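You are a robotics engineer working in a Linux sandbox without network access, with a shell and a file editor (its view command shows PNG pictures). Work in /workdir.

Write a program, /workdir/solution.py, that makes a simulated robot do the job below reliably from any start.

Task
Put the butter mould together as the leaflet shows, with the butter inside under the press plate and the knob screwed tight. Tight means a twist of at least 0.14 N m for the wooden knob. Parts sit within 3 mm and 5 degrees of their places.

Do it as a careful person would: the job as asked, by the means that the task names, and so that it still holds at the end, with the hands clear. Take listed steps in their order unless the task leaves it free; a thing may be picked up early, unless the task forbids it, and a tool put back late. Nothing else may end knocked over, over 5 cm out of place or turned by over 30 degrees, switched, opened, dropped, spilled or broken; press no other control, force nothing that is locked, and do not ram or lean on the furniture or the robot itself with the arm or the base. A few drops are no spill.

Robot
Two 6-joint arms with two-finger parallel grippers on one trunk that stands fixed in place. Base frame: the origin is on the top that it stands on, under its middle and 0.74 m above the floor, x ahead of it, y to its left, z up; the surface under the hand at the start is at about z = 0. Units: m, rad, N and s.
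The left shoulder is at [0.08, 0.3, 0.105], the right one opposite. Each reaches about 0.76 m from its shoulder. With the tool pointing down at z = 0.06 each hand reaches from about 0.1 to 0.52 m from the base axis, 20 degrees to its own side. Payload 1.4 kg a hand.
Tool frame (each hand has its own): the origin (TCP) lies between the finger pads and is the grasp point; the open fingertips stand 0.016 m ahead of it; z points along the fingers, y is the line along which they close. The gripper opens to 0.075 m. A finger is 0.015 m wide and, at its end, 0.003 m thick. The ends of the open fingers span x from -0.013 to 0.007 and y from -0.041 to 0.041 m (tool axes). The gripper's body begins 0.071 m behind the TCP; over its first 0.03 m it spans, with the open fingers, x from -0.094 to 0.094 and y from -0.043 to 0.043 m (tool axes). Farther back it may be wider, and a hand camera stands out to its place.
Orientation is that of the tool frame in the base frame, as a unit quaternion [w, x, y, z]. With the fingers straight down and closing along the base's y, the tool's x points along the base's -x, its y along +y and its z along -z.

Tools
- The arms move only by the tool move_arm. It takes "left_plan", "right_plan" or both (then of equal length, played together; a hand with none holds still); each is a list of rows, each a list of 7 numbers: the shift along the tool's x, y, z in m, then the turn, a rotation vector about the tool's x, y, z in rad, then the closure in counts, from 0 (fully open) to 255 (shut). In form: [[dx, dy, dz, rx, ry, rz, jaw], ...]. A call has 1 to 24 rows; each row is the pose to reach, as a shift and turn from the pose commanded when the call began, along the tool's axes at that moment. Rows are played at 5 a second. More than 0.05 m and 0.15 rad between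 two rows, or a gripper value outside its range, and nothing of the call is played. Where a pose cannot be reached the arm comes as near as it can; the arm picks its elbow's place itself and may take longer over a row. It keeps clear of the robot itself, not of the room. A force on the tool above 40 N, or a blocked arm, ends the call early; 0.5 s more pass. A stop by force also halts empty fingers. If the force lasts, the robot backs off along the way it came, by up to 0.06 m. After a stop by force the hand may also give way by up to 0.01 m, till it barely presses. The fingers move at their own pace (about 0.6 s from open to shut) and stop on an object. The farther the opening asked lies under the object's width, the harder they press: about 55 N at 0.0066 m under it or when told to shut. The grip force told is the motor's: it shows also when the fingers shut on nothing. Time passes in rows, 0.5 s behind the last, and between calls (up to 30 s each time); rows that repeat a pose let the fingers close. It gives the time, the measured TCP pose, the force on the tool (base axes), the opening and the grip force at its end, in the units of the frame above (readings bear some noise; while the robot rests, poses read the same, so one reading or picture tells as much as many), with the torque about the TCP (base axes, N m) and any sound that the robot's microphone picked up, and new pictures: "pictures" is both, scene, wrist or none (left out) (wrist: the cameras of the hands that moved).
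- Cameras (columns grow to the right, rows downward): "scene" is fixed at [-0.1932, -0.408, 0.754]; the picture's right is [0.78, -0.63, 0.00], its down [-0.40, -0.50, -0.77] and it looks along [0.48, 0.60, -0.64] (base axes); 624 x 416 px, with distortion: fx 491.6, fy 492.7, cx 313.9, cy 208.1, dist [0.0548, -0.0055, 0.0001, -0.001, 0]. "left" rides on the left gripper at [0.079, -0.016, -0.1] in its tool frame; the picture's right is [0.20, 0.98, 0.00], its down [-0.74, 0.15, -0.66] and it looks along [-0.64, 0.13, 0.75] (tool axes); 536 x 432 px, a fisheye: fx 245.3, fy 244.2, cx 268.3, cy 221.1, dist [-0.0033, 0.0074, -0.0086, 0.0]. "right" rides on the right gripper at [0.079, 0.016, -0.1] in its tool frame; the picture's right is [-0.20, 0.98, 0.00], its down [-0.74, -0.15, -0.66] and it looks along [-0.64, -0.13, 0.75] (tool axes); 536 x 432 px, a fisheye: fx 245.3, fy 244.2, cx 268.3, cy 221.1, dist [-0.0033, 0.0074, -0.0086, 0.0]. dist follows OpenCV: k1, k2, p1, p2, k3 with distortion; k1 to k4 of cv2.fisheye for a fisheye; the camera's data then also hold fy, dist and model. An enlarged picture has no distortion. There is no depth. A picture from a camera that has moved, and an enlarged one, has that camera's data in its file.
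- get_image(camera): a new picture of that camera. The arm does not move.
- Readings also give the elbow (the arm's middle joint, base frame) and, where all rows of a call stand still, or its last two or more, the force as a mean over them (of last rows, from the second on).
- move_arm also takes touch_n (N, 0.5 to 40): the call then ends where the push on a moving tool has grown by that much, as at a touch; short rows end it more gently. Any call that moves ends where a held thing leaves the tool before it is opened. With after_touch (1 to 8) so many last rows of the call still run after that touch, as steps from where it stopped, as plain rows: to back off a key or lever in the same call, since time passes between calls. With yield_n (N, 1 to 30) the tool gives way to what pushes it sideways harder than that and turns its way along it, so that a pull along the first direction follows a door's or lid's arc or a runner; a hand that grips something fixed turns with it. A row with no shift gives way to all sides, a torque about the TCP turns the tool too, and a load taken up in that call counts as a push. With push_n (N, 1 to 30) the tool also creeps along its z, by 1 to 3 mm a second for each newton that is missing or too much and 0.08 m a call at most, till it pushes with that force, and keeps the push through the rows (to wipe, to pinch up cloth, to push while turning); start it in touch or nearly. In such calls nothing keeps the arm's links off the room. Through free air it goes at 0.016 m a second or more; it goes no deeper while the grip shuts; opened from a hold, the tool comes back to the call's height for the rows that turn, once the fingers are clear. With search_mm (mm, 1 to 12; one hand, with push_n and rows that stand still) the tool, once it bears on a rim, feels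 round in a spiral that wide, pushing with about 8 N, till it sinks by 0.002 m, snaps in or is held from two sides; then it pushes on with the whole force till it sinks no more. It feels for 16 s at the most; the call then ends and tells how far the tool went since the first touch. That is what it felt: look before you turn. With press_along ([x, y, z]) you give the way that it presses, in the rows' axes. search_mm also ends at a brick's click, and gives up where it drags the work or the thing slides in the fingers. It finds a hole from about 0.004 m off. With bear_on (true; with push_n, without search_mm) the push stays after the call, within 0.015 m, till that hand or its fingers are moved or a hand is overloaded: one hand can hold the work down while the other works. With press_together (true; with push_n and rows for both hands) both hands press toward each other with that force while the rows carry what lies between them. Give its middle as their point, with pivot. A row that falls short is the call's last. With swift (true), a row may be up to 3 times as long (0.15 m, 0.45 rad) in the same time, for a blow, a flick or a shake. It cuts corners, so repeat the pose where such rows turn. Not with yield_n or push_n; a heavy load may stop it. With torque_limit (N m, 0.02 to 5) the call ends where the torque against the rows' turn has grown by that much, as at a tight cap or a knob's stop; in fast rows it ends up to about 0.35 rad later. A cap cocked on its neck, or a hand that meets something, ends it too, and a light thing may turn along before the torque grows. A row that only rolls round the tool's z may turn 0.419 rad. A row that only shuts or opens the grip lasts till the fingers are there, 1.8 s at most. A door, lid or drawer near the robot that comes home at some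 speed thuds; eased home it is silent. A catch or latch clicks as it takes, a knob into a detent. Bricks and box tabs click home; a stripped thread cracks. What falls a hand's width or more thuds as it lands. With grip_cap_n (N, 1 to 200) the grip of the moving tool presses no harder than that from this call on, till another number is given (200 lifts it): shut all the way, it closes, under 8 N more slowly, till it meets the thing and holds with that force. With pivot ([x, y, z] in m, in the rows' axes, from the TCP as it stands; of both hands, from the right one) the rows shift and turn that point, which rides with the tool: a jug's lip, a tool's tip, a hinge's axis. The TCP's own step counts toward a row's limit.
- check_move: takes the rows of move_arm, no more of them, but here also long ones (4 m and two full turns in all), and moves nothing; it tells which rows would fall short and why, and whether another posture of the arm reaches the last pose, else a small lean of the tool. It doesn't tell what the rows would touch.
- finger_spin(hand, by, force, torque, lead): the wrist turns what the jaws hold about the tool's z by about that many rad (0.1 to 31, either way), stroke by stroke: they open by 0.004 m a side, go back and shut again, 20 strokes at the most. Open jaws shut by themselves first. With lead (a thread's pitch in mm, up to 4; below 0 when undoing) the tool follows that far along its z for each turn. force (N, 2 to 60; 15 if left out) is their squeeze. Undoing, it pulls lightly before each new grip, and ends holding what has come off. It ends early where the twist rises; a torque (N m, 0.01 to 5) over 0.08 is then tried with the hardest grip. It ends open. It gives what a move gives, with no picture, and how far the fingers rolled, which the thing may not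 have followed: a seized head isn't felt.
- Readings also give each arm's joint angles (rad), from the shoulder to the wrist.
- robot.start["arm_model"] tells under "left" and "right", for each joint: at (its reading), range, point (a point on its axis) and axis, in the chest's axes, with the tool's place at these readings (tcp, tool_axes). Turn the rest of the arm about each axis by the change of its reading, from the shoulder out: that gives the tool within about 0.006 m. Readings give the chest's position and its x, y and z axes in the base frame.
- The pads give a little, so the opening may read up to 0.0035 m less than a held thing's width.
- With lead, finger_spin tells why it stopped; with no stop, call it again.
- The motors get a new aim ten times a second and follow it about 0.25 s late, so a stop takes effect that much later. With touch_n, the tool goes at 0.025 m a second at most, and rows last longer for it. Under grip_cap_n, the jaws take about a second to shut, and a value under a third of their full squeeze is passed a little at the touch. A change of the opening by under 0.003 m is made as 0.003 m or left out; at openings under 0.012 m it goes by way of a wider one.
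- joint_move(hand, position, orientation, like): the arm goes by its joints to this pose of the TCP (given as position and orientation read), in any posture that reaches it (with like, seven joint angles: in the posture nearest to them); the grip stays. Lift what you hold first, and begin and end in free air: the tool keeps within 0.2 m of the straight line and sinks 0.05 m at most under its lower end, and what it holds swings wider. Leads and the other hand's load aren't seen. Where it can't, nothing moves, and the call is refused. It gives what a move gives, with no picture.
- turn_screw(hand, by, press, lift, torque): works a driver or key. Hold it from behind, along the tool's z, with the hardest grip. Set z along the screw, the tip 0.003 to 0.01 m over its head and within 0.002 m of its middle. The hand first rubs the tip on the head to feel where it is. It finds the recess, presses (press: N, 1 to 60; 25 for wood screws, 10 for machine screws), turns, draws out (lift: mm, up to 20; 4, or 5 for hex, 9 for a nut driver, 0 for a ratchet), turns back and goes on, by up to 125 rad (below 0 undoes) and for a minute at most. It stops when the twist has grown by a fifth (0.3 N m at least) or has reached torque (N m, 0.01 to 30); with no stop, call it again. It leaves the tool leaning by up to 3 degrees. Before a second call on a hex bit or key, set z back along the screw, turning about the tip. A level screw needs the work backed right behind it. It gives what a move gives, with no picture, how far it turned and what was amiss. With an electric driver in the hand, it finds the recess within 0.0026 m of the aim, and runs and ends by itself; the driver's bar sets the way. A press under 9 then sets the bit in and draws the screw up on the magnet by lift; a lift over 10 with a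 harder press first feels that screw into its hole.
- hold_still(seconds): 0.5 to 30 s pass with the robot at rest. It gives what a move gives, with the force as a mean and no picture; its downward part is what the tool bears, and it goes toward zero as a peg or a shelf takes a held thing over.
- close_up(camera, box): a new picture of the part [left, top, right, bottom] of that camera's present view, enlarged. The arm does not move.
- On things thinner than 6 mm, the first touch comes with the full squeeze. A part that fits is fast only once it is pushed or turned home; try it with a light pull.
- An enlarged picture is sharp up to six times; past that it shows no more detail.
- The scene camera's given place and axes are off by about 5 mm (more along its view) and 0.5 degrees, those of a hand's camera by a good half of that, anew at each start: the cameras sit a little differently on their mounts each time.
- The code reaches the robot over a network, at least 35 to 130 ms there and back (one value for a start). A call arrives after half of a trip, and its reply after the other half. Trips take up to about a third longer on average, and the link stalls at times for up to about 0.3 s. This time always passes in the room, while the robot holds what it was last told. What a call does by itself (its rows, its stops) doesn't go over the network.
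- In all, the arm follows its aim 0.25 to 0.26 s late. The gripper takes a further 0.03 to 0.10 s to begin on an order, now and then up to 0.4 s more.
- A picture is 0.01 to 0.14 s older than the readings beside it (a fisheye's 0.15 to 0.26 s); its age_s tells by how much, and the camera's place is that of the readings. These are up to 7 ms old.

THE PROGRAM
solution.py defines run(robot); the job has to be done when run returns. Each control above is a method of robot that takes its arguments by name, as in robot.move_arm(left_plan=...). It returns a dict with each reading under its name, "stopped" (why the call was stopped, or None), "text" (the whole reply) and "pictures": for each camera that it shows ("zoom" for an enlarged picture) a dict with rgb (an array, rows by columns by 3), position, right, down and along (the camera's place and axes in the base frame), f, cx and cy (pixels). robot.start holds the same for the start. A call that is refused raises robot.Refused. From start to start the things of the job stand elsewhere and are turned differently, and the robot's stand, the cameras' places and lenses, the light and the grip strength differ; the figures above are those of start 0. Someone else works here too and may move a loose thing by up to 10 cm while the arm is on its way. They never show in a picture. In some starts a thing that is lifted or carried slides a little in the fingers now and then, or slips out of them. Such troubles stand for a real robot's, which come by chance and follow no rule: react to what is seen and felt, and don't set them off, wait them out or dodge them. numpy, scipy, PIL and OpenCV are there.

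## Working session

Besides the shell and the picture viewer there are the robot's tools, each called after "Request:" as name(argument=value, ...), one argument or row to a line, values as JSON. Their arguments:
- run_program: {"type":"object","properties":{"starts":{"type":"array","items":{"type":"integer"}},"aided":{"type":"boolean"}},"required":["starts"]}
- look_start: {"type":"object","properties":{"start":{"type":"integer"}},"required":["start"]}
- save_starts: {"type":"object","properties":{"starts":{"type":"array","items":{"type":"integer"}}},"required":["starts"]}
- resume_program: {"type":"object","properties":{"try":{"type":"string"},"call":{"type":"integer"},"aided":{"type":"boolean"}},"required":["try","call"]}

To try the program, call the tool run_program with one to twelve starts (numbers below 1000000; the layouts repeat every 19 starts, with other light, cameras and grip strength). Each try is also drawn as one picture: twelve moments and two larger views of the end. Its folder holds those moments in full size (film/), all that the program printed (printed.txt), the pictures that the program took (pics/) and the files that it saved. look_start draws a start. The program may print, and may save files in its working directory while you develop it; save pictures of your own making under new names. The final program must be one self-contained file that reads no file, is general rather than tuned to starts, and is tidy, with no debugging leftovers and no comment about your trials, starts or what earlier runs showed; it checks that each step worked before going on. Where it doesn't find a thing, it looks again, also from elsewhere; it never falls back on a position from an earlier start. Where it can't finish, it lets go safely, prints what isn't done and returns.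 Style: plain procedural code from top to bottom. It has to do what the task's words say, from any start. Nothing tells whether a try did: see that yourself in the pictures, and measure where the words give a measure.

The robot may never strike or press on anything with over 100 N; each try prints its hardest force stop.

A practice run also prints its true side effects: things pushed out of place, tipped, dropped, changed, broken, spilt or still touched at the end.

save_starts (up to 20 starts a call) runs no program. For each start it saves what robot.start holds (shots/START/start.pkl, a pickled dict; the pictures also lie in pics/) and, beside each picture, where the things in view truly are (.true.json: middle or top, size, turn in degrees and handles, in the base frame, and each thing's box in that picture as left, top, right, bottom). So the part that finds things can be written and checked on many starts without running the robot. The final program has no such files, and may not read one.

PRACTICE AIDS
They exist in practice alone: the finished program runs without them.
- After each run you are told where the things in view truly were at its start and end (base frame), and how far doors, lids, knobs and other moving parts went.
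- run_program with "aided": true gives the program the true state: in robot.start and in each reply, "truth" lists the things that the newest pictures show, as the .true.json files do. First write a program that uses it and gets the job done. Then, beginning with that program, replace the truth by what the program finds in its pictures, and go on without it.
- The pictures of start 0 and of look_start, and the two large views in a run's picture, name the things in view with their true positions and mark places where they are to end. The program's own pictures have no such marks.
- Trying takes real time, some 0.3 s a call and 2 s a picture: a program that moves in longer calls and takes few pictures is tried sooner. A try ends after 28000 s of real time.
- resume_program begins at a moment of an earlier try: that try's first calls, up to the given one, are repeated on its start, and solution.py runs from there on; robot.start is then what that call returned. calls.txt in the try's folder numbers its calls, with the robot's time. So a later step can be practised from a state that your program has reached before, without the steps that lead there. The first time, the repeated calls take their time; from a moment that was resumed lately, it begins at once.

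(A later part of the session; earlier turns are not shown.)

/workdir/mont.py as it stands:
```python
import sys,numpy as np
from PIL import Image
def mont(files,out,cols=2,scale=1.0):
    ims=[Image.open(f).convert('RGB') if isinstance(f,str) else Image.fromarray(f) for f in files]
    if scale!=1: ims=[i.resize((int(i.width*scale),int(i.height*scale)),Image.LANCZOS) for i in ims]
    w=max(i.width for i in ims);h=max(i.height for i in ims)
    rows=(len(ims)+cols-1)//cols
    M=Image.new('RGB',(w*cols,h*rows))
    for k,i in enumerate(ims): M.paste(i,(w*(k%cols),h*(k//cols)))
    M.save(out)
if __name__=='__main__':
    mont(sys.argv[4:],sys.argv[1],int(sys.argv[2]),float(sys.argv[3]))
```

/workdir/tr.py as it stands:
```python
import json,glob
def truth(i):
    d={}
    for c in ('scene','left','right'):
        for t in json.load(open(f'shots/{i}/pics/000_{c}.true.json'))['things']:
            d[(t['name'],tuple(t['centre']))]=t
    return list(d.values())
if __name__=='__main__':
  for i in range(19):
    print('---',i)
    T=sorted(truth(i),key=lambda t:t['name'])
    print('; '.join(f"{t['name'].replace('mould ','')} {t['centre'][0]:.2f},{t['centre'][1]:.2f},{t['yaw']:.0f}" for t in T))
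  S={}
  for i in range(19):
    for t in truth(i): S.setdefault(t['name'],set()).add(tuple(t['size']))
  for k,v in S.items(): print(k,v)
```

View /workdir/pics/a.png

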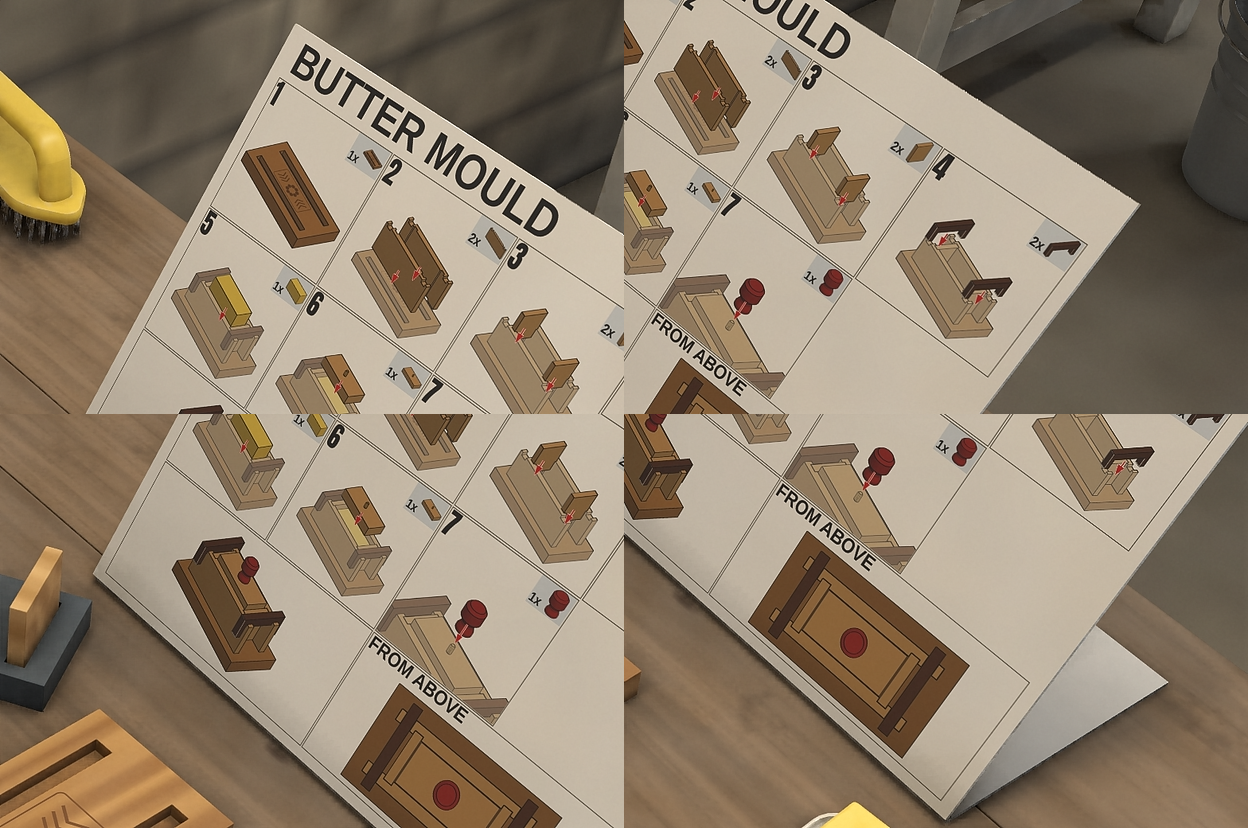

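View /workdir/pics/b.png

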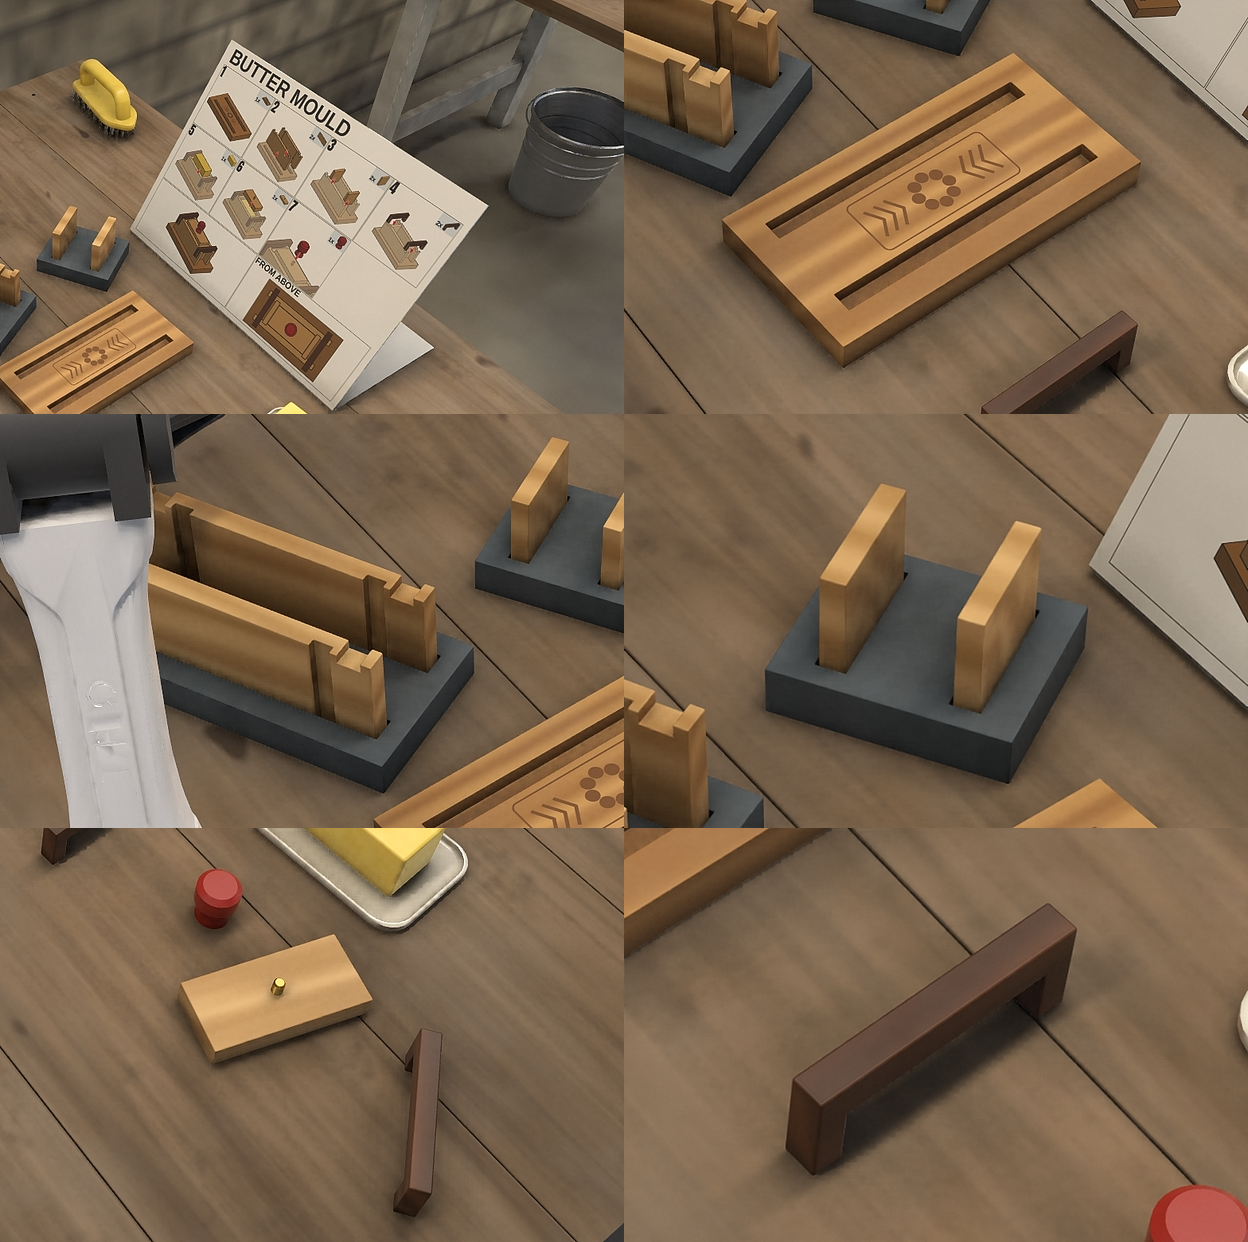

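View /workdir/runs/003_start7/film.png

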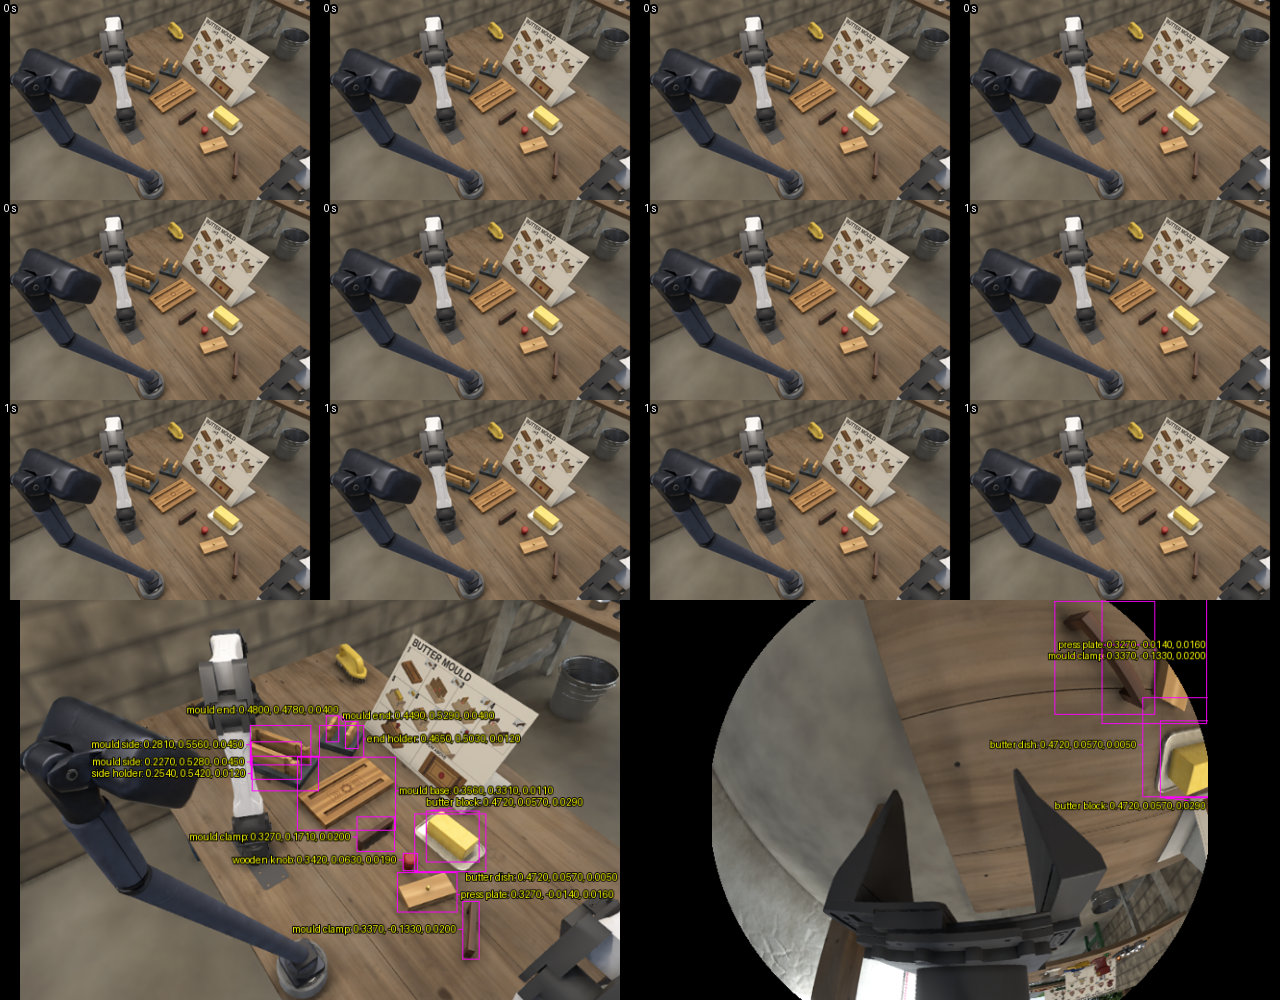

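```bash
cd /workdir; python3 - <<'E'
import pickle,numpy as np
for i in range(19):
    s=pickle.load(open(f'shots/{i}/start.pkl','rb'))
    p=s['pictures']['scene'];l=s['pictures']['left'];r=s['pictures']['right']
    print(i,p['position'].round(2),p['along'].round(2),p['f'],p['rgb'].shape,p['dist'][:2],'|',l['f'],l['rgb'].shape,l['model'],r['f'],s['left_position'],s['right_position'], s['chest position'])
E
```

```text
0 [-0.19 -0.41  0.75] [ 0.48  0.6  -0.64] 491.6 (416, 624, 3) [ 0.0548 -0.0055] | 245.3 (432, 536, 3) fisheye 245.3 [0.3991, 0.2962, 0.1018] [0.3986, -0.2959, 0.1187] [0.0002, 0.0001, 0.1051]
1 [0.08 0.75 0.91] [ 0.11 -0.55 -0.83] 438.8 (416, 624, 3) [ 0.0548 -0.0055] | 245.3 (432, 536, 3) fisheye 245.3 [0.2587, 0.595, 0.0904] [0.3991, -0.2973, 0.1171] [0.0001, 0.0, 0.1052]
2 [-0.16  0.69  1.2 ] [ 0.26 -0.49 -0.83] 547.6 (416, 624, 3) [ 0.0548 -0.0055] | 245.3 (432, 536, 3) fisheye 245.3 [0.398, 0.2965, 0.1117] [0.3982, -0.2964, 0.118] [-0.0001, -0.0, 0.1049]
3 [-0.09  0.77  0.9 ] [ 0.4  -0.45 -0.8 ] 487.3 (416, 624, 3) [ 0.0548 -0.0055] | 245.3 (432, 536, 3) fisheye 245.3 [0.3933, 0.2963, 0.1167] [0.3962, -0.2967, 0.1218] [-0.0001, -0.0001, 0.1049]
4 [-0.18 -0.86  0.99] [ 0.34  0.63 -0.7 ] 547.6 (416, 624, 3) [ 0.0548 -0.0055] | 245.3 (432, 536, 3) fisheye 245.3 [0.3979, 0.2967, 0.124] [0.3969, -0.2968, 0.1263] [-0.0, -0.0001, 0.1051]
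5 [-0.13  0.89  0.73] [ 0.42 -0.6  -0.68] 522.2 (416, 624, 3) [ 0.0548 -0.0055] | 245.3 (432, 536, 3) fisheye 245.3 [0.3988, 0.2963, 0.1217] [0.396, -0.2965, 0.1221] [-0.0, -0.0001, 0.1051]
6 [-0.58  1.16  1.2 ] [ 0.53 -0.57 -0.63] 547.6 (416, 624, 3) [ 0.0548 -0.0055] | 245.3 (432, 536, 3) fisheye 245.3 [0.393, 0.2969, 0.1138] [0.3984, -0.2961, 0.1189] [-0.0001, 0.0001, 0.105]
7 [-0.13 -0.26  0.89] [ 0.37  0.53 -0.77] 443.8 (416, 624, 3) [ 0.0548 -0.0055] | 245.3 (432, 536, 3) fisheye 245.3 [0.186, 0.6283, 0.1159] [0.3988, -0.2967, 0.1176] [0.0002, 0.0001, 0.1051]
8 [-0.36  0.73  0.96] [ 0.5  -0.56 -0.66] 547.6 (416, 624, 3) [ 0.0548 -0.0055] | 245.3 (432, 536, 3) fisheye 245.3 [0.3987, 0.2965, 0.1241] [0.396, -0.2967, 0.1262] [0.0, -0.0002, 0.105]
9 [-0.08 -0.33  1.34] [ 0.26  0.28 -0.92] 547.6 (416, 624, 3) [ 0.0548 -0.0055] | 245.3 (432, 536, 3) fisheye 245.3 [0.3971, 0.2965, 0.1097] [0.3998, -0.2971, 0.1161] [-0.0001, -0.0001, 0.1051]
10 [-0.03 -0.48  0.83] [ 0.29  0.5  -0.81] 412.0 (416, 624, 3) [ 0.0548 -0.0055] | 245.3 (432, 536, 3) fisheye 245.3 [0.3972, 0.2964, 0.1183] [0.3956, -0.2967, 0.1251] [-0.0, 0.0001, 0.1051]
11 [-0.21  0.33  1.41] [ 0.36 -0.08 -0.93] 547.6 (416, 624, 3) [ 0.0548 -0.0055] | 245.3 (432, 536, 3) fisheye 245.3 [0.3972, 0.2964, 0.1122] [0.3984, -0.2964, 0.1192] [-0.0001, -0.0002, 0.105]
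12 [-0.13 -0.91  0.97] [ 0.31  0.7  -0.64] 547.6 (416, 624, 3) [ 0.0548 -0.0055] | 245.3 (432, 536, 3) fisheye 245.3 [0.2308, 0.5009, 0.1119] [0.3989, -0.2968, 0.1197] [-0.0001, 0.0, 0.105]
13 [-0.62 -0.9   1.31] [ 0.53  0.51 -0.67] 547.6 (416, 624, 3) [ 0.0548 -0.0055] | 245.3 (432, 536, 3) fisheye 245.3 [0.399, 0.2961, 0.1056] [0.3991, -0.296, 0.1193] [0.0001, 0.0001, 0.105]
14 [-0.15 -1.02  1.36] [ 0.26  0.61 -0.75] 547.6 (416, 624, 3) [ 0.0548 -0.0055] | 245.3 (432, 536, 3) fisheye 245.3 [0.3982, 0.2967, 0.112] [0.3982, -0.2965, 0.1189] [-0.0001, -0.0, 0.1051]
15 [ 0.13 -0.4   0.91] [ 0.16  0.59 -0.79] 411.1 (416, 624, 3) [ 0.0548 -0.0055] | 245.3 (432, 536, 3) fisheye 245.3 [0.3977, 0.2959, 0.1117] [0.3982, -0.2965, 0.1182] [-0.0001, 0.0001, 0.105]
16 [0.03 0.77 1.04] [ 0.17 -0.64 -0.75] 547.6 (416, 624, 3) [ 0.0548 -0.0055] | 245.3 (432, 536, 3) fisheye 245.3 [0.3952, 0.2963, 0.1234] [0.396, -0.2972, 0.1261] [-0.0001, -0.0001, 0.105]
17 [-0.15  0.54  0.86] [ 0.35 -0.56 -0.75] 533.6 (416, 624, 3) [ 0.0548 -0.0055] | 245.3 (432, 536, 3) fisheye 245.3 [0.3982, 0.2964, 0.1242] [0.3967, -0.2962, 0.1219] [-0.0, 0.0, 0.1047]
18 [ 0.04 -0.33  0.91] [ 0.28  0.49 -0.82] 390.9 (416, 624, 3) [ 0.0548 -0.0055] | 245.3 (432, 536, 3) fisheye 245.3 [0.1705, 0.5368, 0.1245] [0.395, -0.2965, 0.1241] [-0.0, 0.0, 0.1051]
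```

```bash
cd /workdir; cat > solution.py <<'E'
import numpy as np, pickle, os, sys, time
from scipy.spatial.transform import Rotation as Rot
LOG=[]
def quat(R):
    q=Rot.from_matrix(R).as_quat(); return [float(q[3]),float(q[0]),float(q[1]),float(q[2])]
def down(yaw,pitch=0):
    return Rot.from_euler('z',yaw).as_matrix()@np.diag([-1.,1,-1])@Rot.from_euler('y',pitch).as_matrix()
def run(robot):
    print(os.getcwd(), os.listdir('.'), os.path.exists('/workdir/tr.py'), os.cpu_count())
    print([m for m in dir(robot) if not m.startswith('__')])
    def call(name,**k):
        t=time.time()
        try: r=getattr(robot,name)(**k)
        except robot.Refused as e:
            print('refused',name,e); return None
        LOG.append((name,k,r))
        print(name,{a:b for a,b in k.items() if 'plan' not in a},'dt %.1f'%(time.time()-t))
        return r
    r=call('joint_move',hand='left',position=[0.30,0.45,0.17],orientation=quat(down(1.0)))
    print(r['text'])
    def shot(boxes):
        r=call('get_image',camera='left')
        for b in boxes:
            z=call('close_up',camera='left',box=b)
            print(z['text'],{k:(v.shape if k=='rgb' else v) for k,v in z['pictures']['zoom'].items()})
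    r=call('joint_move',hand='left',position=[0.28,0.50,0.13],orientation=quat(down(np.radians(117))))
    print(r['text'])
    shot([[130,0,400,216],[200,20,334,128]])
    r=call('joint_move',hand='left',position=[0.25,0.60,0.13],orientation=quat(down(np.radians(117))))
    shot([[130,0,400,216],[200,20,334,128]])
    r=call('joint_move',hand='left',position=[0.36,0.33,0.13],orientation=quat(down(np.radians(3))))
    print(r['text'])
    shot([[130,0,400,216],[200,20,334,128]])
    r=call('move_arm',left_plan=[[0,0,0.02,0,0,0,0],[0,0,0.04,0,0,0,0],[0,0,0.06,0,0,0,0]])
    print(r['text'])
    shot([[130,0,400,216],[200,20,334,128]])
    r=call('check_move',left_plan=[[-0.3,0,0.0,0,0,0,0]])
    print(r)
    for ax in range(3):
        for s in (1,-1):
            for i in range(8):
                row=[0]*7; row[ax]=0.002*s*(-1 if ax==2 else 1)
                r=call('move_arm',left_plan=[row],pictures='none')
                print(ax,s,r['left_position'],r['left_orientation'],r['left_joint angles'],r['left_wrist_force'],r['clock'])
    pickle.dump((robot.start,LOG),open('log.pkl','wb'))
E
```

```text
(no output)
```

Request:
run_program(
  starts=[7],
  aided=true,
)

```text
start 7: the program ran to its end; ended at 47 s after 66 calls; force stops 0; side effects: none; picture: runs/004_start7/film.png
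truly, at the start (base frame, m): mould base middle [0.356, 0.331, 0.011], turned 3.0 degrees; mould side middle [0.227, 0.528, 0.045], turned 117.0 degrees; mould end middle [0.449, 0.529, 0.04], turned -58.0 degrees; mould clamp middle [0.337, -0.133, 0.02], turned -51.0 degrees; mould side middle [0.281, 0.556, 0.045], turned 117.0 degrees; mould end middle [0.48, 0.478, 0.04], turned -58.0 degrees; mould clamp middle [0.327, 0.171, 0.02], turned -86.0 degrees; butter block middle [0.472, 0.057, 0.029], turned -85.0 degrees; press plate middle [0.327, -0.014, 0.016], turned -16.0 degrees; wooden knob middle [0.342, 0.063, 0.019], turned -174.0 degrees; side holder middle [0.254, 0.542, 0.012], turned -63.0 degrees; end holder middle [0.465, 0.503, 0.012], turned -58.0 degrees; butter dish middle [0.472, 0.057, 0.005], turned -85.0 degrees
truly, at the end (base frame, m): mould base middle [0.356, 0.331, 0.011], turned 3.0 degrees; mould side middle [0.227, 0.528, 0.045], turned 117.0 degrees; mould end middle [0.449, 0.529, 0.04], turned -58.0 degrees; mould clamp middle [0.337, -0.133, 0.02], turned -51.0 degrees; mould side middle [0.281, 0.556, 0.045], turned 117.0 degrees; mould end middle [0.48, 0.478, 0.04], turned -58.0 degrees; mould clamp middle [0.327, 0.171, 0.02], turned -86.0 degrees; butter block middle [0.472, 0.057, 0.029], turned -85.0 degrees; press plate middle [0.327, -0.014, 0.016], turned -16.0 degrees; wooden knob middle [0.342, 0.063, 0.019], turned -174.0 degrees; end holder middle [0.465, 0.503, 0.012], turned -58.0 degrees; side holder middle [0.254, 0.542, 0.012], turned -63.0 degrees; leaflet middle [0.657, 0.306, 0.133], turned -91.0 degrees; butter dish middle [0.472, 0.057, 0.005], turned -85.0 degrees
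tures': 'none'} dt 0.2
2 1 [0.3598, 0.3301, 0.0721] [-0.001, -0.024, 1.0, -0.004] [-0.098, 0.298, 0.0, 1.693, 1.152, 1.562, -0.049] [-1.1, -0.3, -0.5] 35.6
move_arm {'pictures': 'none'} dt 0.2
2 1 [0.36, 0.33, 0.0736] [-0.001, -0.024, 1.0, -0.004] [-0.098, 0.298, 0.0, 1.686, 1.159, 1.562, -0.049] [0.0, 0.3, 0.0] 36.4
move_arm {'pictures': 'none'} dt 0.2
2 1 [0.3601, 0.3301, 0.075] [-0.002, -0.024, 1.0, -0.004] [-0.098, 0.298, 0.0, 1.681, 1.166, 1.562, -0.049] [0.8, -0.3, -0.4] 37.3
move_arm {'pictures': 'none'} dt 0.2
2 1 [0.3602, 0.3303, 0.0776] [-0.002, -0.024, 1.0, -0.004] [-0.098, 0.298, 0.0, 1.67, 1.176, 1.562, -0.049] [-0.5, 0.2, -1.2] 38.1
move_arm {'pictures': 'none'} dt 0.2
2 1 [0.3597, 0.3297, 0.0795] [-0.003, -0.025, 1.0, -0.004] [-0.096, 0.297, 0.0, 1.665, 1.187, 1.562, -0.047] [0.7, 0.9, -0.9] 38.9
move_arm {'pictures': 'none'} dt 0.2
2 1 [0.3596, 0.3298, 0.0807] [-0.003, -0.024, 1.0, -0.005] [-0.096, 0.297, 0.0, 1.66, 1.192, 1.562, -0.047] [-0.6, 1.1, -0.4] 39.7
move_arm {'pictures': 'none'} dt 0.3
2 1 [0.3601, 0.3297, 0.0832] [-0.003, -0.024, 1.0, -0.005] [-0.096, 0.297, 0.0, 1.651, 1.201, 1.562, -0.047] [-1.0, 0.2, -0.5] 40.5
move_arm {'pictures': 'none'} dt 0.2
2 -1 [0.3603, 0.3305, 0.0828] [-0.002, -0.025, 1.0, -0.004] [-0.099, 0.297, 0.0, 1.651, 1.199, 1.562, -0.047] [0.5, 1.2, 0.2] 41.4
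move_arm {'pictures': 'none'} dt 0.2
2 -1 [0.3603, 0.3303, 0.0822] [-0.002, -0.025, 1.0, -0.004] [-0.098, 0.297, 0.0, 1.655, 1.196, 1.562, -0.047] [0.6, 0.1, -0.4] 42.2
move_arm {'pictures': 'none'} dt 0.2
2 -1 [0.3605, 0.3303, 0.0801] [-0.001, -0.025, 1.0, -0.004] [-0.098, 0.297, 0.0, 1.662, 1.185, 1.562, -0.047] [0.7, 0.4, -0.7] 43.0
move_arm {'pictures': 'none'} dt 0.2
2 -1 [0.3601, 0.3296, 0.0786] [-0.002, -0.025, 1.0, -0.004] [-0.096, 0.297, 0.0, 1.669, 1.18, 1.562, -0.047] [1.1, -0.6, 0.0] 43.8
move_arm {'pictures': 'none'} dt 0.2
2 -1 [0.3599, 0.33, 0.0767] [-0.002, -0.025, 1.0, -0.004] [-0.098, 0.297, 0.0, 1.677, 1.171, 1.562, -0.047] [0.7, 0.6, 0.3] 44.6
move_arm {'pictures': 'none'} dt 0.2
2 -1 [0.3599, 0.3303, 0.0747] [-0.001, -0.025, 1.0, -0.004] [-0.098, 0.297, 0.0, 1.684, 1.162, 1.562, -0.047] [0.1, 0.2, 0.8] 45.5
move_arm {'pictures': 'none'} dt 0.3
2 -1 [0.3597, 0.3294, 0.0727] [0.0, -0.025, 1.0, -0.004] [-0.096, 0.297, 0.0, 1.693, 1.154, 1.562, -0.047] [0.4, 0.6, 0.4] 46.3
move_arm {'pictures': 'none'} dt 0.2
2 -1 [0.3591, 0.3295, 0.0711] [-0.001, -0.025, 1.0, -0.004] [-0.096, 0.295, 0.0, 1.7, 1.148, 1.562, -0.045] [0.6, 0.8, -1.3] 47.1
```

```bash
cd /workdir; R=runs/004_start7; ls $R $R/pics | tr '\n' ' '; grep -v '^move_arm' $R/printed.txt | grep -v '^right_\|^chest' | cut -c1-420 | head -110; python3 mont.py pics/a.png 3 0.8 $(ls $R/pics/*.png | sed -n '4,15p')
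```

```text
runs/004_start7: calls.txt film film.png log.pkl pics printed.txt solution.py  runs/004_start7/pics: 000_left.json 000_left.png 000_right.json 000_right.png 000_scene.json 000_scene.png 003_left.json 003_left.png 004_zoom.json 004_zoom.png 005_zoom.json 005_zoom.png 007_left.json 007_left.png 008_zoom.json 008_zoom.png 009_zoom.json 009_zoom.png 012_left.json 012_left.png 013_zoom.json 013_zoom.png 014_zoom.json 014_zoom.png 016_left.json 016_left.png 017_zoom.json 017_zoom.png 018_zoom.json 018_zoom.png /workdir/runs/004_start7 ['.link', 'solution.py', 'printed.txt', 'pics'] True 2
['Refused', '_answer', '_n', 'start']
joint_move {'hand': 'left', 'position': [0.3, 0.45, 0.17], 'orientation': [0.0, -0.47942553860420295, 0.8775825618903726, 0.0]} dt 0.4
clock: 1.3
left_position: [0.3027, 0.451, 0.1688]
left_orientation: [0.002, -0.479, 0.878, 0.001]
left_wrist_force: [-0.3, 0.7, 0.3]
left_ft_torque: [0.03, -0.03, 0.0]
left_width: 0.0751
left_finger_force: 0.0
left_joint angles: [-0.614, 0.218, 0.0, 1.407, 1.511, 1.573, 0.384]
left_elbow: [0.1231, 0.3438, 0.3632]
joint_move {'hand': 'left', 'position': [0.28, 0.5, 0.13], 'orientation': [0.0, 0.8526401643540923, -0.5224985647159489, 0.0]} dt 0.3
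clock: 2.4
left_position: [0.2802, 0.5002, 0.1293]
left_orientation: [0.001, 0.852, -0.524, -0.002]
left_wrist_force: [-0.5, 1.4, 1.0]
left_ft_torque: [-0.01, 0.02, 0.01]
left_width: 0.0751
left_finger_force: 0.0
left_joint angles: [-0.873, 0.154, 0.0, 1.642, 1.347, 1.574, 1.166]
left_elbow: [0.0991, 0.3461, 0.366]
get_image {'camera': 'left'} dt 0.7
close_up {'camera': 'left', 'box': [130, 0, 400, 216]} dt 0.4
1.16 times; it has an f, cx and cy of its own {'position': array([0.3301, 0.4371, 0.2292]), 'right': array([-0.7813, -0.6241,  0.0031]), 'down': array([-0.4686,  0.5899,  0.6577]), 'along': array([-0.4123,  0.5124, -0.7533]), 'f': 284.3, 'cx': 277.3, 'cy': 493.6, 'age_s': 0.24, 'rgb': (536, 536, 3)}
close_up {'camera': 'left', 'box': [200, 20, 334, 128]} dt 0.4
2.93 times; it has an f, cx and cy of its own {'position': array([0.3301, 0.4367, 0.2292]), 'right': array([-0.7823, -0.6229,  0.0039]), 'down': array([-0.4671,  0.5908,  0.6579]), 'along': array([-0.4121,  0.5128, -0.7531]), 'f': 719.2, 'cx': 273.6, 'cy': 816.8, 'age_s': 0.26, 'rgb': (536, 536, 3)}
joint_move {'hand': 'left', 'position': [0.25, 0.6, 0.13], 'orientation': [0.0, 0.8526401643540923, -0.5224985647159489, 0.0]} dt 0.3
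get_image {'camera': 'left'} dt 0.4
close_up {'camera': 'left', 'box': [130, 0, 400, 216]} dt 0.4
1.16 times; it has an f, cx and cy of its own {'position': array([0.3001, 0.5364, 0.231 ]), 'right': array([-0.7803, -0.6253, -0.0066]), 'down': array([-0.4718,  0.5816,  0.6627]), 'along': array([-0.4105,  0.5203, -0.7489]), 'f': 284.3, 'cx': 277.3, 'cy': 493.6, 'age_s': 0.254, 'rgb': (536, 536, 3)}
close_up {'camera': 'left', 'box': [200, 20, 334, 128]} dt 0.4
2.93 times; it has an f, cx and cy of its own {'position': array([0.3001, 0.5364, 0.231 ]), 'right': array([-0.7803, -0.6254, -0.0068]), 'down': array([-0.4718,  0.5814,  0.6628]), 'along': array([-0.4105,  0.5203, -0.7488]), 'f': 719.2, 'cx': 273.6, 'cy': 816.8, 'age_s': 0.241, 'rgb': (536, 536, 3)}
joint_move {'hand': 'left', 'position': [0.36, 0.33, 0.13], 'orientation': [0.0, -0.026176948307873156, 0.9996573249755574, 0.0]} dt 0.4
clock: 5.7
left_position: [0.3622, 0.3294, 0.1287]
left_orientation: [0.003, -0.024, 1.0, -0.003]
left_wrist_force: [0.7, 0.0, -0.7]
left_ft_torque: [0.01, -0.03, 0.01]
left_width: 0.0751
left_finger_force: 0.1
left_joint angles: [-0.094, 0.286, 0.0, 1.482, 1.368, 1.564, -0.047]
left_elbow: [0.1539, 0.3092, 0.3579]
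get_image {'camera': 'left'} dt 0.6
close_up {'camera': 'left', 'box': [130, 0, 400, 216]} dt 0.4
1.16 times; it has an f, cx and cy of its own {'position': array([0.2839, 0.3092, 0.2287]), 'right': array([-0.2505,  0.9681, -0.0077]), 'down': array([0.7263, 0.1931, 0.6596]), 'along': array([ 0.6401,  0.1597, -0.7516]), 'f': 284.3, 'cx': 277.3, 'cy': 493.6, 'age_s': 0.232, 'rgb': (536, 536, 3)}
close_up {'camera': 'left', 'box': [200, 20, 334, 128]} dt 0.4
2.93 times; it has an f, cx and cy of its own {'position': array([0.2839, 0.3092, 0.2288]), 'right': array([-0.2506,  0.9681, -0.0077]), 'down': array([0.7262, 0.1932, 0.6597]), 'along': array([ 0.6401,  0.1597, -0.7515]), 'f': 719.2, 'cx': 273.6, 'cy': 816.8, 'age_s': 0.252, 'rgb': (536, 536, 3)}
clock: 7.2
left_position: [0.3597, 0.3298, 0.0717]
left_orientation: [0.003, -0.025, 1.0, -0.004]
left_wrist_force: [0.3, -0.3, 0.6]
left_ft_torque: [-0.01, 0.02, 0.04]
left_width: 0.0751
left_finger_force: 0.1
left_joint angles: [-0.098, 0.29, 0.0, 1.703, 1.143, 1.562, -0.047]
left_elbow: [0.1549, 0.3089, 0.3582]
left joints allow a turn about the tool's z of: [2.094, -2.094]
get_image {'camera': 'left'} dt 0.4
close_up {'camera': 'left', 'box': [130, 0, 400, 216]} dt 0.6
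1.16 times; it has an f, cx and cy of its own {'position': array([0.2808, 0.3094, 0.1716]), 'right': array([-0.2516,  0.9678, -0.0077]), 'down': array([0.7255, 0.1938, 0.6604]), 'along': array([ 0.6407,  0.1605, -0.7508]), 'f': 284.3, 'cx': 277.3, 'cy': 493.6, 'age_s': 0.25, 'rgb': (536, 536, 3)}
close_up {'camera': 'left', 'box': [200, 20, 334, 128]} dt 0.4
2.93 times; it has an f, cx and cy of its own {'position': array([0.2808, 0.3094, 0.1716]), 'right': array([-0.2516,  0.9678, -0.0077]), 'down': array([0.7255, 0.1939, 0.6604]), 'along': array([ 0.6406,  0.1605, -0.7508]), 'f': 719.2, 'cx': 273.6, 'cy': 816.8, 'age_s': 0.237, 'rgb': (536, 536, 3)}
check_move {} dt 0.1
{'stopped': None, 'text': 'left hand would fall short: row 1 (row 1: joint 4 at its end (1 is at the shoulder); short by 0.161 m and 0.0 rad; no clear posture reaches the last pose from here)', 'left hand would fall short': 'row 1 (row 1: joint 4 at its end (1 is at the shoulder); short by 0.161 m and 0.0 rad; no clear posture reaches the last pose from here)', 'truth': [{'name': 'mould base', 'centre': [0.356, 0.331
0 1 [0.3579, 0.3294, 0.0709] [0.001, -0.025, 1.0, -0.004] [-0.096, 0.29, 0.0, 1.709, 1.143, 1.562, -0.045] [-0.3, -0.2, -0.1] 8.5
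0 1 [0.3554, 0.3289, 0.0687] [-0.003, -0.024, 1.0, -0.004] [-0.094, 0.29, 0.0, 1.719, 1.141, 1.562, -0.045] [1.5, -0.4, 0.0] 9.4
0 1 [0.354, 0.3286, 0.0687] [-0.003, -0.024, 1.0, -0.004] [-0.094, 0.283, 0.0, 1.726, 1.14, 1.562, -0.045] [0.2, 0.7, 0.7] 10.2
0 1 [0.3508, 0.3285, 0.0691] [-0.003, -0.025, 1.0, -0.004] [-0.096, 0.272, 0.0, 1.74, 1.138, 1.562, -0.045] [-0.2, 0.4, -0.1] 11.0
0 1 [0.3485, 0.3286, 0.0693] [-0.003, -0.025, 1.0, -0.004] [-0.096, 0.264, 0.0, 1.751, 1.136, 1.562, -0.045] [0.5, 0.6, -0.2] 11.8
0 1 [0.3477, 0.3283, 0.0693] [-0.004, -0.025, 1.0, -0.004] [-0.096, 0.26, 0.0, 1.754, 1.136, 1.562, -0.045] [0.9, 0.2, -0.4] 12.6
0 1 [0.3455, 0.3286, 0.0699] [-0.004, -0.025, 1.0, -0.004] [-0.098, 0.251, 0.0, 1.763, 1.136, 1.562, -0.045] [1.3, -0.2, 1.0] 13.5
0 1 [0.3429, 0.3282, 0.069] [-0.003, -0.025, 1.0, -0.004] [-0.096, 0.244, 0.0, 1.777, 1.129, 1.562, -0.045] [0.6, 0.2, 0.4] 14.3
0 -1 [0.3432, 0.3281, 0.0692] [-0.004, -0.025, 1.0, -0.004] [-0.096, 0.244, 0.0, 1.773, 1.131, 1.562, -0.045] [-1.4, -0.4, -0.4] 15.1
0 -1 [0.3467, 0.3289, 0.0708] [0.0, -0.025, 1.0, -0.004] [-0.098, 0.248, 0.0, 1.763, 1.131, 1.562, -0.047] [-1.7, -0.3, -1.0] 15.9
0 -1 [0.349, 0.3285, 0.07] [0.0, -0.025, 1.0, -0.004] [-0.096, 0.257, 0.0, 1.752, 1.131, 1.562, -0.045] [-1.1, 0.2, -0.7] 16.7
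0 -1 [0.3511, 0.3289, 0.0704] [0.002, -0.025, 1.0, -0.004] [-0.098, 0.262, 0.0, 1.744, 1.133, 1.562, -0.045] [-0.1, -0.2, -1.0] 17.6
0 -1 [0.3529, 0.3288, 0.0707] [0.003, -0.025, 1.0, -0.004] [-0.096, 0.267, 0.0, 1.737, 1.133, 1.562, -0.045] [-1.3, -0.4, 0.5] 18.4
0 -1 [0.3551, 0.3295, 0.0703] [0.002, -0.025, 1.0, -0.004] [-0.098, 0.276, 0.0, 1.726, 1.134, 1.562, -0.047] [-0.6, 1.3, -0.4] 19.2
0 -1 [0.3576, 0.3293, 0.0708] [0.003, -0.025, 1.0, -0.004] [-0.096, 0.283, 0.0, 1.716, 1.136, 1.562, -0.045] [0.6, 0.2, 0.0] 20.0
0 -1 [0.3595, 0.3289, 0.0701] [0.002, -0.024, 1.0, -0.004] [-0.094, 0.293, 0.0, 1.707, 1.14, 1.562, -0.045] [-2.5, -0.3, -1.4] 20.9
1 1 [0.3603, 0.331, 0.0707] [0.003, -0.026, 1.0, -0.004] [-0.101, 0.297, 0.0, 1.7, 1.141, 1.562, -0.049] [-1.0, -0.2, -1.1] 21.7
1 1 [0.3604, 0.3327, 0.0705] [0.003, -0.026, 1.0, -0.003] [-0.105, 0.295, 0.0, 1.7, 1.14, 1.562, -0.052] [-0.3, -0.1, 0.1] 22.5
1 1 [0.3602, 0.3344, 0.0706] [0.003, -0.027, 1.0, -0.003] [-0.11, 0.295, 0.0, 1.7, 1.14, 1.562, -0.058] [-0.3, 0.0, -1.2] 23.3
1 1 [0.3602, 0.3362, 0.0706] [0.003, -0.026, 1.0, -0.003] [-0.115, 0.295, 0.0, 1.7, 1.14, 1.562, -0.061] [-0.6, -1.0, 0.3] 24.1
1 1 [0.3602, 0.3385, 0.0707] [0.003, -0.026, 1.0, -0.003] [-0.12, 0.297, 0.0, 1.696, 1.141, 1.564, -0.068] [0.1, -0.6, 0.5] 24.9
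1 1 [0.3598, 0.3409, 0.0708] [0.003, -0.026, 1.0, -0.003] [-0.129, 0.297, 0.0, 1.698, 1.141, 1.564, -0.077] [0.6, 0.3, 0.0] 25.8
1 1 [0.3597, 0.342, 0.0708] [0.003, -0.026, 1.0, -0.003] [-0.133, 0.297, 0.0, 1.698, 1.141, 1.564, -0.079] [-0.2, -0.4, -0.1] 26.6
1 1 [0.3594, 0.3439, 0.0707] [0.003, -0.027, 1.0, -0.003] [-0.138, 0.298, 0.0, 1.698, 1.141, 1.564, -0.084] [-0.2, -0.8, -0.9] 27.4
1 -1 [0.3594, 0.3435, 0.0707] [0.003, -0.026, 1.0, -0.003] [-0.136, 0.298, 0.0, 1.698, 1.141, 1.564, -0.084] [0.1, 0.2, 0.4] 28.2
1 -1 [0.3588, 0.3424, 0.0698] [0.001, -0.025, 1.0, -0.003] [-0.133, 0.298, 0.0, 1.7, 1.141, 1.564, -0.082] [0.3, 1.0, -1.0] 29.1
1 -1 [0.3592, 0.34, 0.0701] [0.001, -0.025, 1.0, -0.003] [-0.126, 0.298, 0.0, 1.7, 1.141, 1.564, -0.077] [-1.0, 0.7, 0.2] 29.9
1 -1 [0.3594, 0.3377, 0.0698] [0.001, -0.025, 1.0, -0.003] [-0.12, 0.298, 0.0, 1.702, 1.141, 1.564, -0.072] [0.3, -0.4, -0.2] 30.7
1 -1 [0.3596, 0.3356, 0.0696] [0.001, -0.025, 1.0, -0.003] [-0.113, 0.298, 0.0, 1.702, 1.141, 1.562, -0.065] [-0.3, 0.2, -0.1] 31.5
1 -1 [0.3596, 0.3342, 0.0698] [0.001, -0.025, 1.0, -0.004] [-0.11, 0.298, 0.0, 1.702, 1.141, 1.562, -0.061] [-0.2, 0.8, -1.1] 32.3
1 -1 [0.3601, 0.3315, 0.0699] [0.001, -0.025, 1.0, -0.004] [-0.101, 0.298, 0.0, 1.702, 1.141, 1.562, -0.052] [1.1, 0.0, -0.8] 33.2
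1 -1 [0.3604, 0.3301, 0.0698] [0.001, -0.025, 1.0, -0.004] [-0.098, 0.298, 0.0, 1.702, 1.141, 1.562, -0.049] [0.6, 0.5, 0.2] 34.0
2 1 [0.3595, 0.3298, 0.0706] [-0.001, -0.024, 1.0, -0.004] [-0.098, 0.298, 0.0, 1.7, 1.147, 1.562, -0.049] [0.6, 0.2, 0.5] 34.8
2 1 [0.3598, 0.3301, 0.0721] [-0.001, -0.024, 1.0, -0.004] [-0.098, 0.298, 0.0, 1.693, 1.152, 1.562, -0.049] [-1.1, -0.3, -0.5] 35.6
2 1 [0.36, 0.33, 0.0736] [-0.001, -0.024, 1.0, -0.004] [-0.098, 0.298, 0.0, 1.686, 1.159, 1.562, -0.049] [0.0, 0.3, 0.0] 36.4
2 1 [0.3601, 0.3301, 0.075] [-0.002, -0.024, 1.0, -0.004] [-0.098, 0.298, 0.0, 1.681, 1.166, 1.562, -0.049] [0.8, -0.3, -0.4] 37.3
2 1 [0.3602, 0.3303, 0.0776] [-0.002, -0.024, 1.0, -0.004] [-0.098, 0.298, 0.0, 1.67, 1.176, 1.562, -0.049] [-0.5, 0.2, -1.2] 38.1
2 1 [0.3597, 0.3297, 0.0795] [-0.003, -0.025, 1.0, -0.004] [-0.096, 0.297, 0.0, 1.665, 1.187, 1.562, -0.047] [0.7, 0.9, -0.9] 38.9
2 1 [0.3596, 0.3298, 0.0807] [-0.003, -0.024, 1.0, -0.005] [-0.096, 0.297, 0.0, 1.66, 1.192, 1.562, -0.047] [-0.6, 1.1, -0.4] 39.7
2 1 [0.3601, 0.3297, 0.0832] [-0.003, -0.024, 1.0, -0.005] [-0.096, 0.297, 0.0, 1.651, 1.201, 1.562, -0.047] [-1.0, 0.2, -0.5] 40.5
2 -1 [0.3603, 0.3305, 0.0828] [-0.002, -0.025, 1.0, -0.004] [-0.099, 0.297, 0.0, 1.651, 1.199, 1.562, -0.047] [0.5, 1.2, 0.2] 41.4
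2 -1 [0.3603, 0.3303, 0.0822] [-0.002, -0.025, 1.0, -0.004] [-0.098, 0.297, 0.0, 1.655, 1.196, 1.562, -0.047] [0.6, 0.1, -0.4] 42.2
2 -1 [0.3605, 0.3303, 0.0801] [-0.001, -0.025, 1.0, -0.004] [-0.098, 0.297, 0.0, 1.662, 1.185, 1.562, -0.047] [0.7, 0.4, -0.7] 43.0
2 -1 [0.3601, 0.3296, 0.0786] [-0.002, -0.025, 1.0, -0.004] [-0.096, 0.297, 0.0, 1.669, 1.18, 1.562, -0.047] [1.1, -0.6, 0.0] 43.8
2 -1 [0.3599, 0.33, 0.0767] [-0.002, -0.025, 1.0, -0.004] [-0.098, 0.297, 0.0, 1.677, 1.171, 1.562, -0.047] [0.7, 0.6, 0.3] 44.6
```

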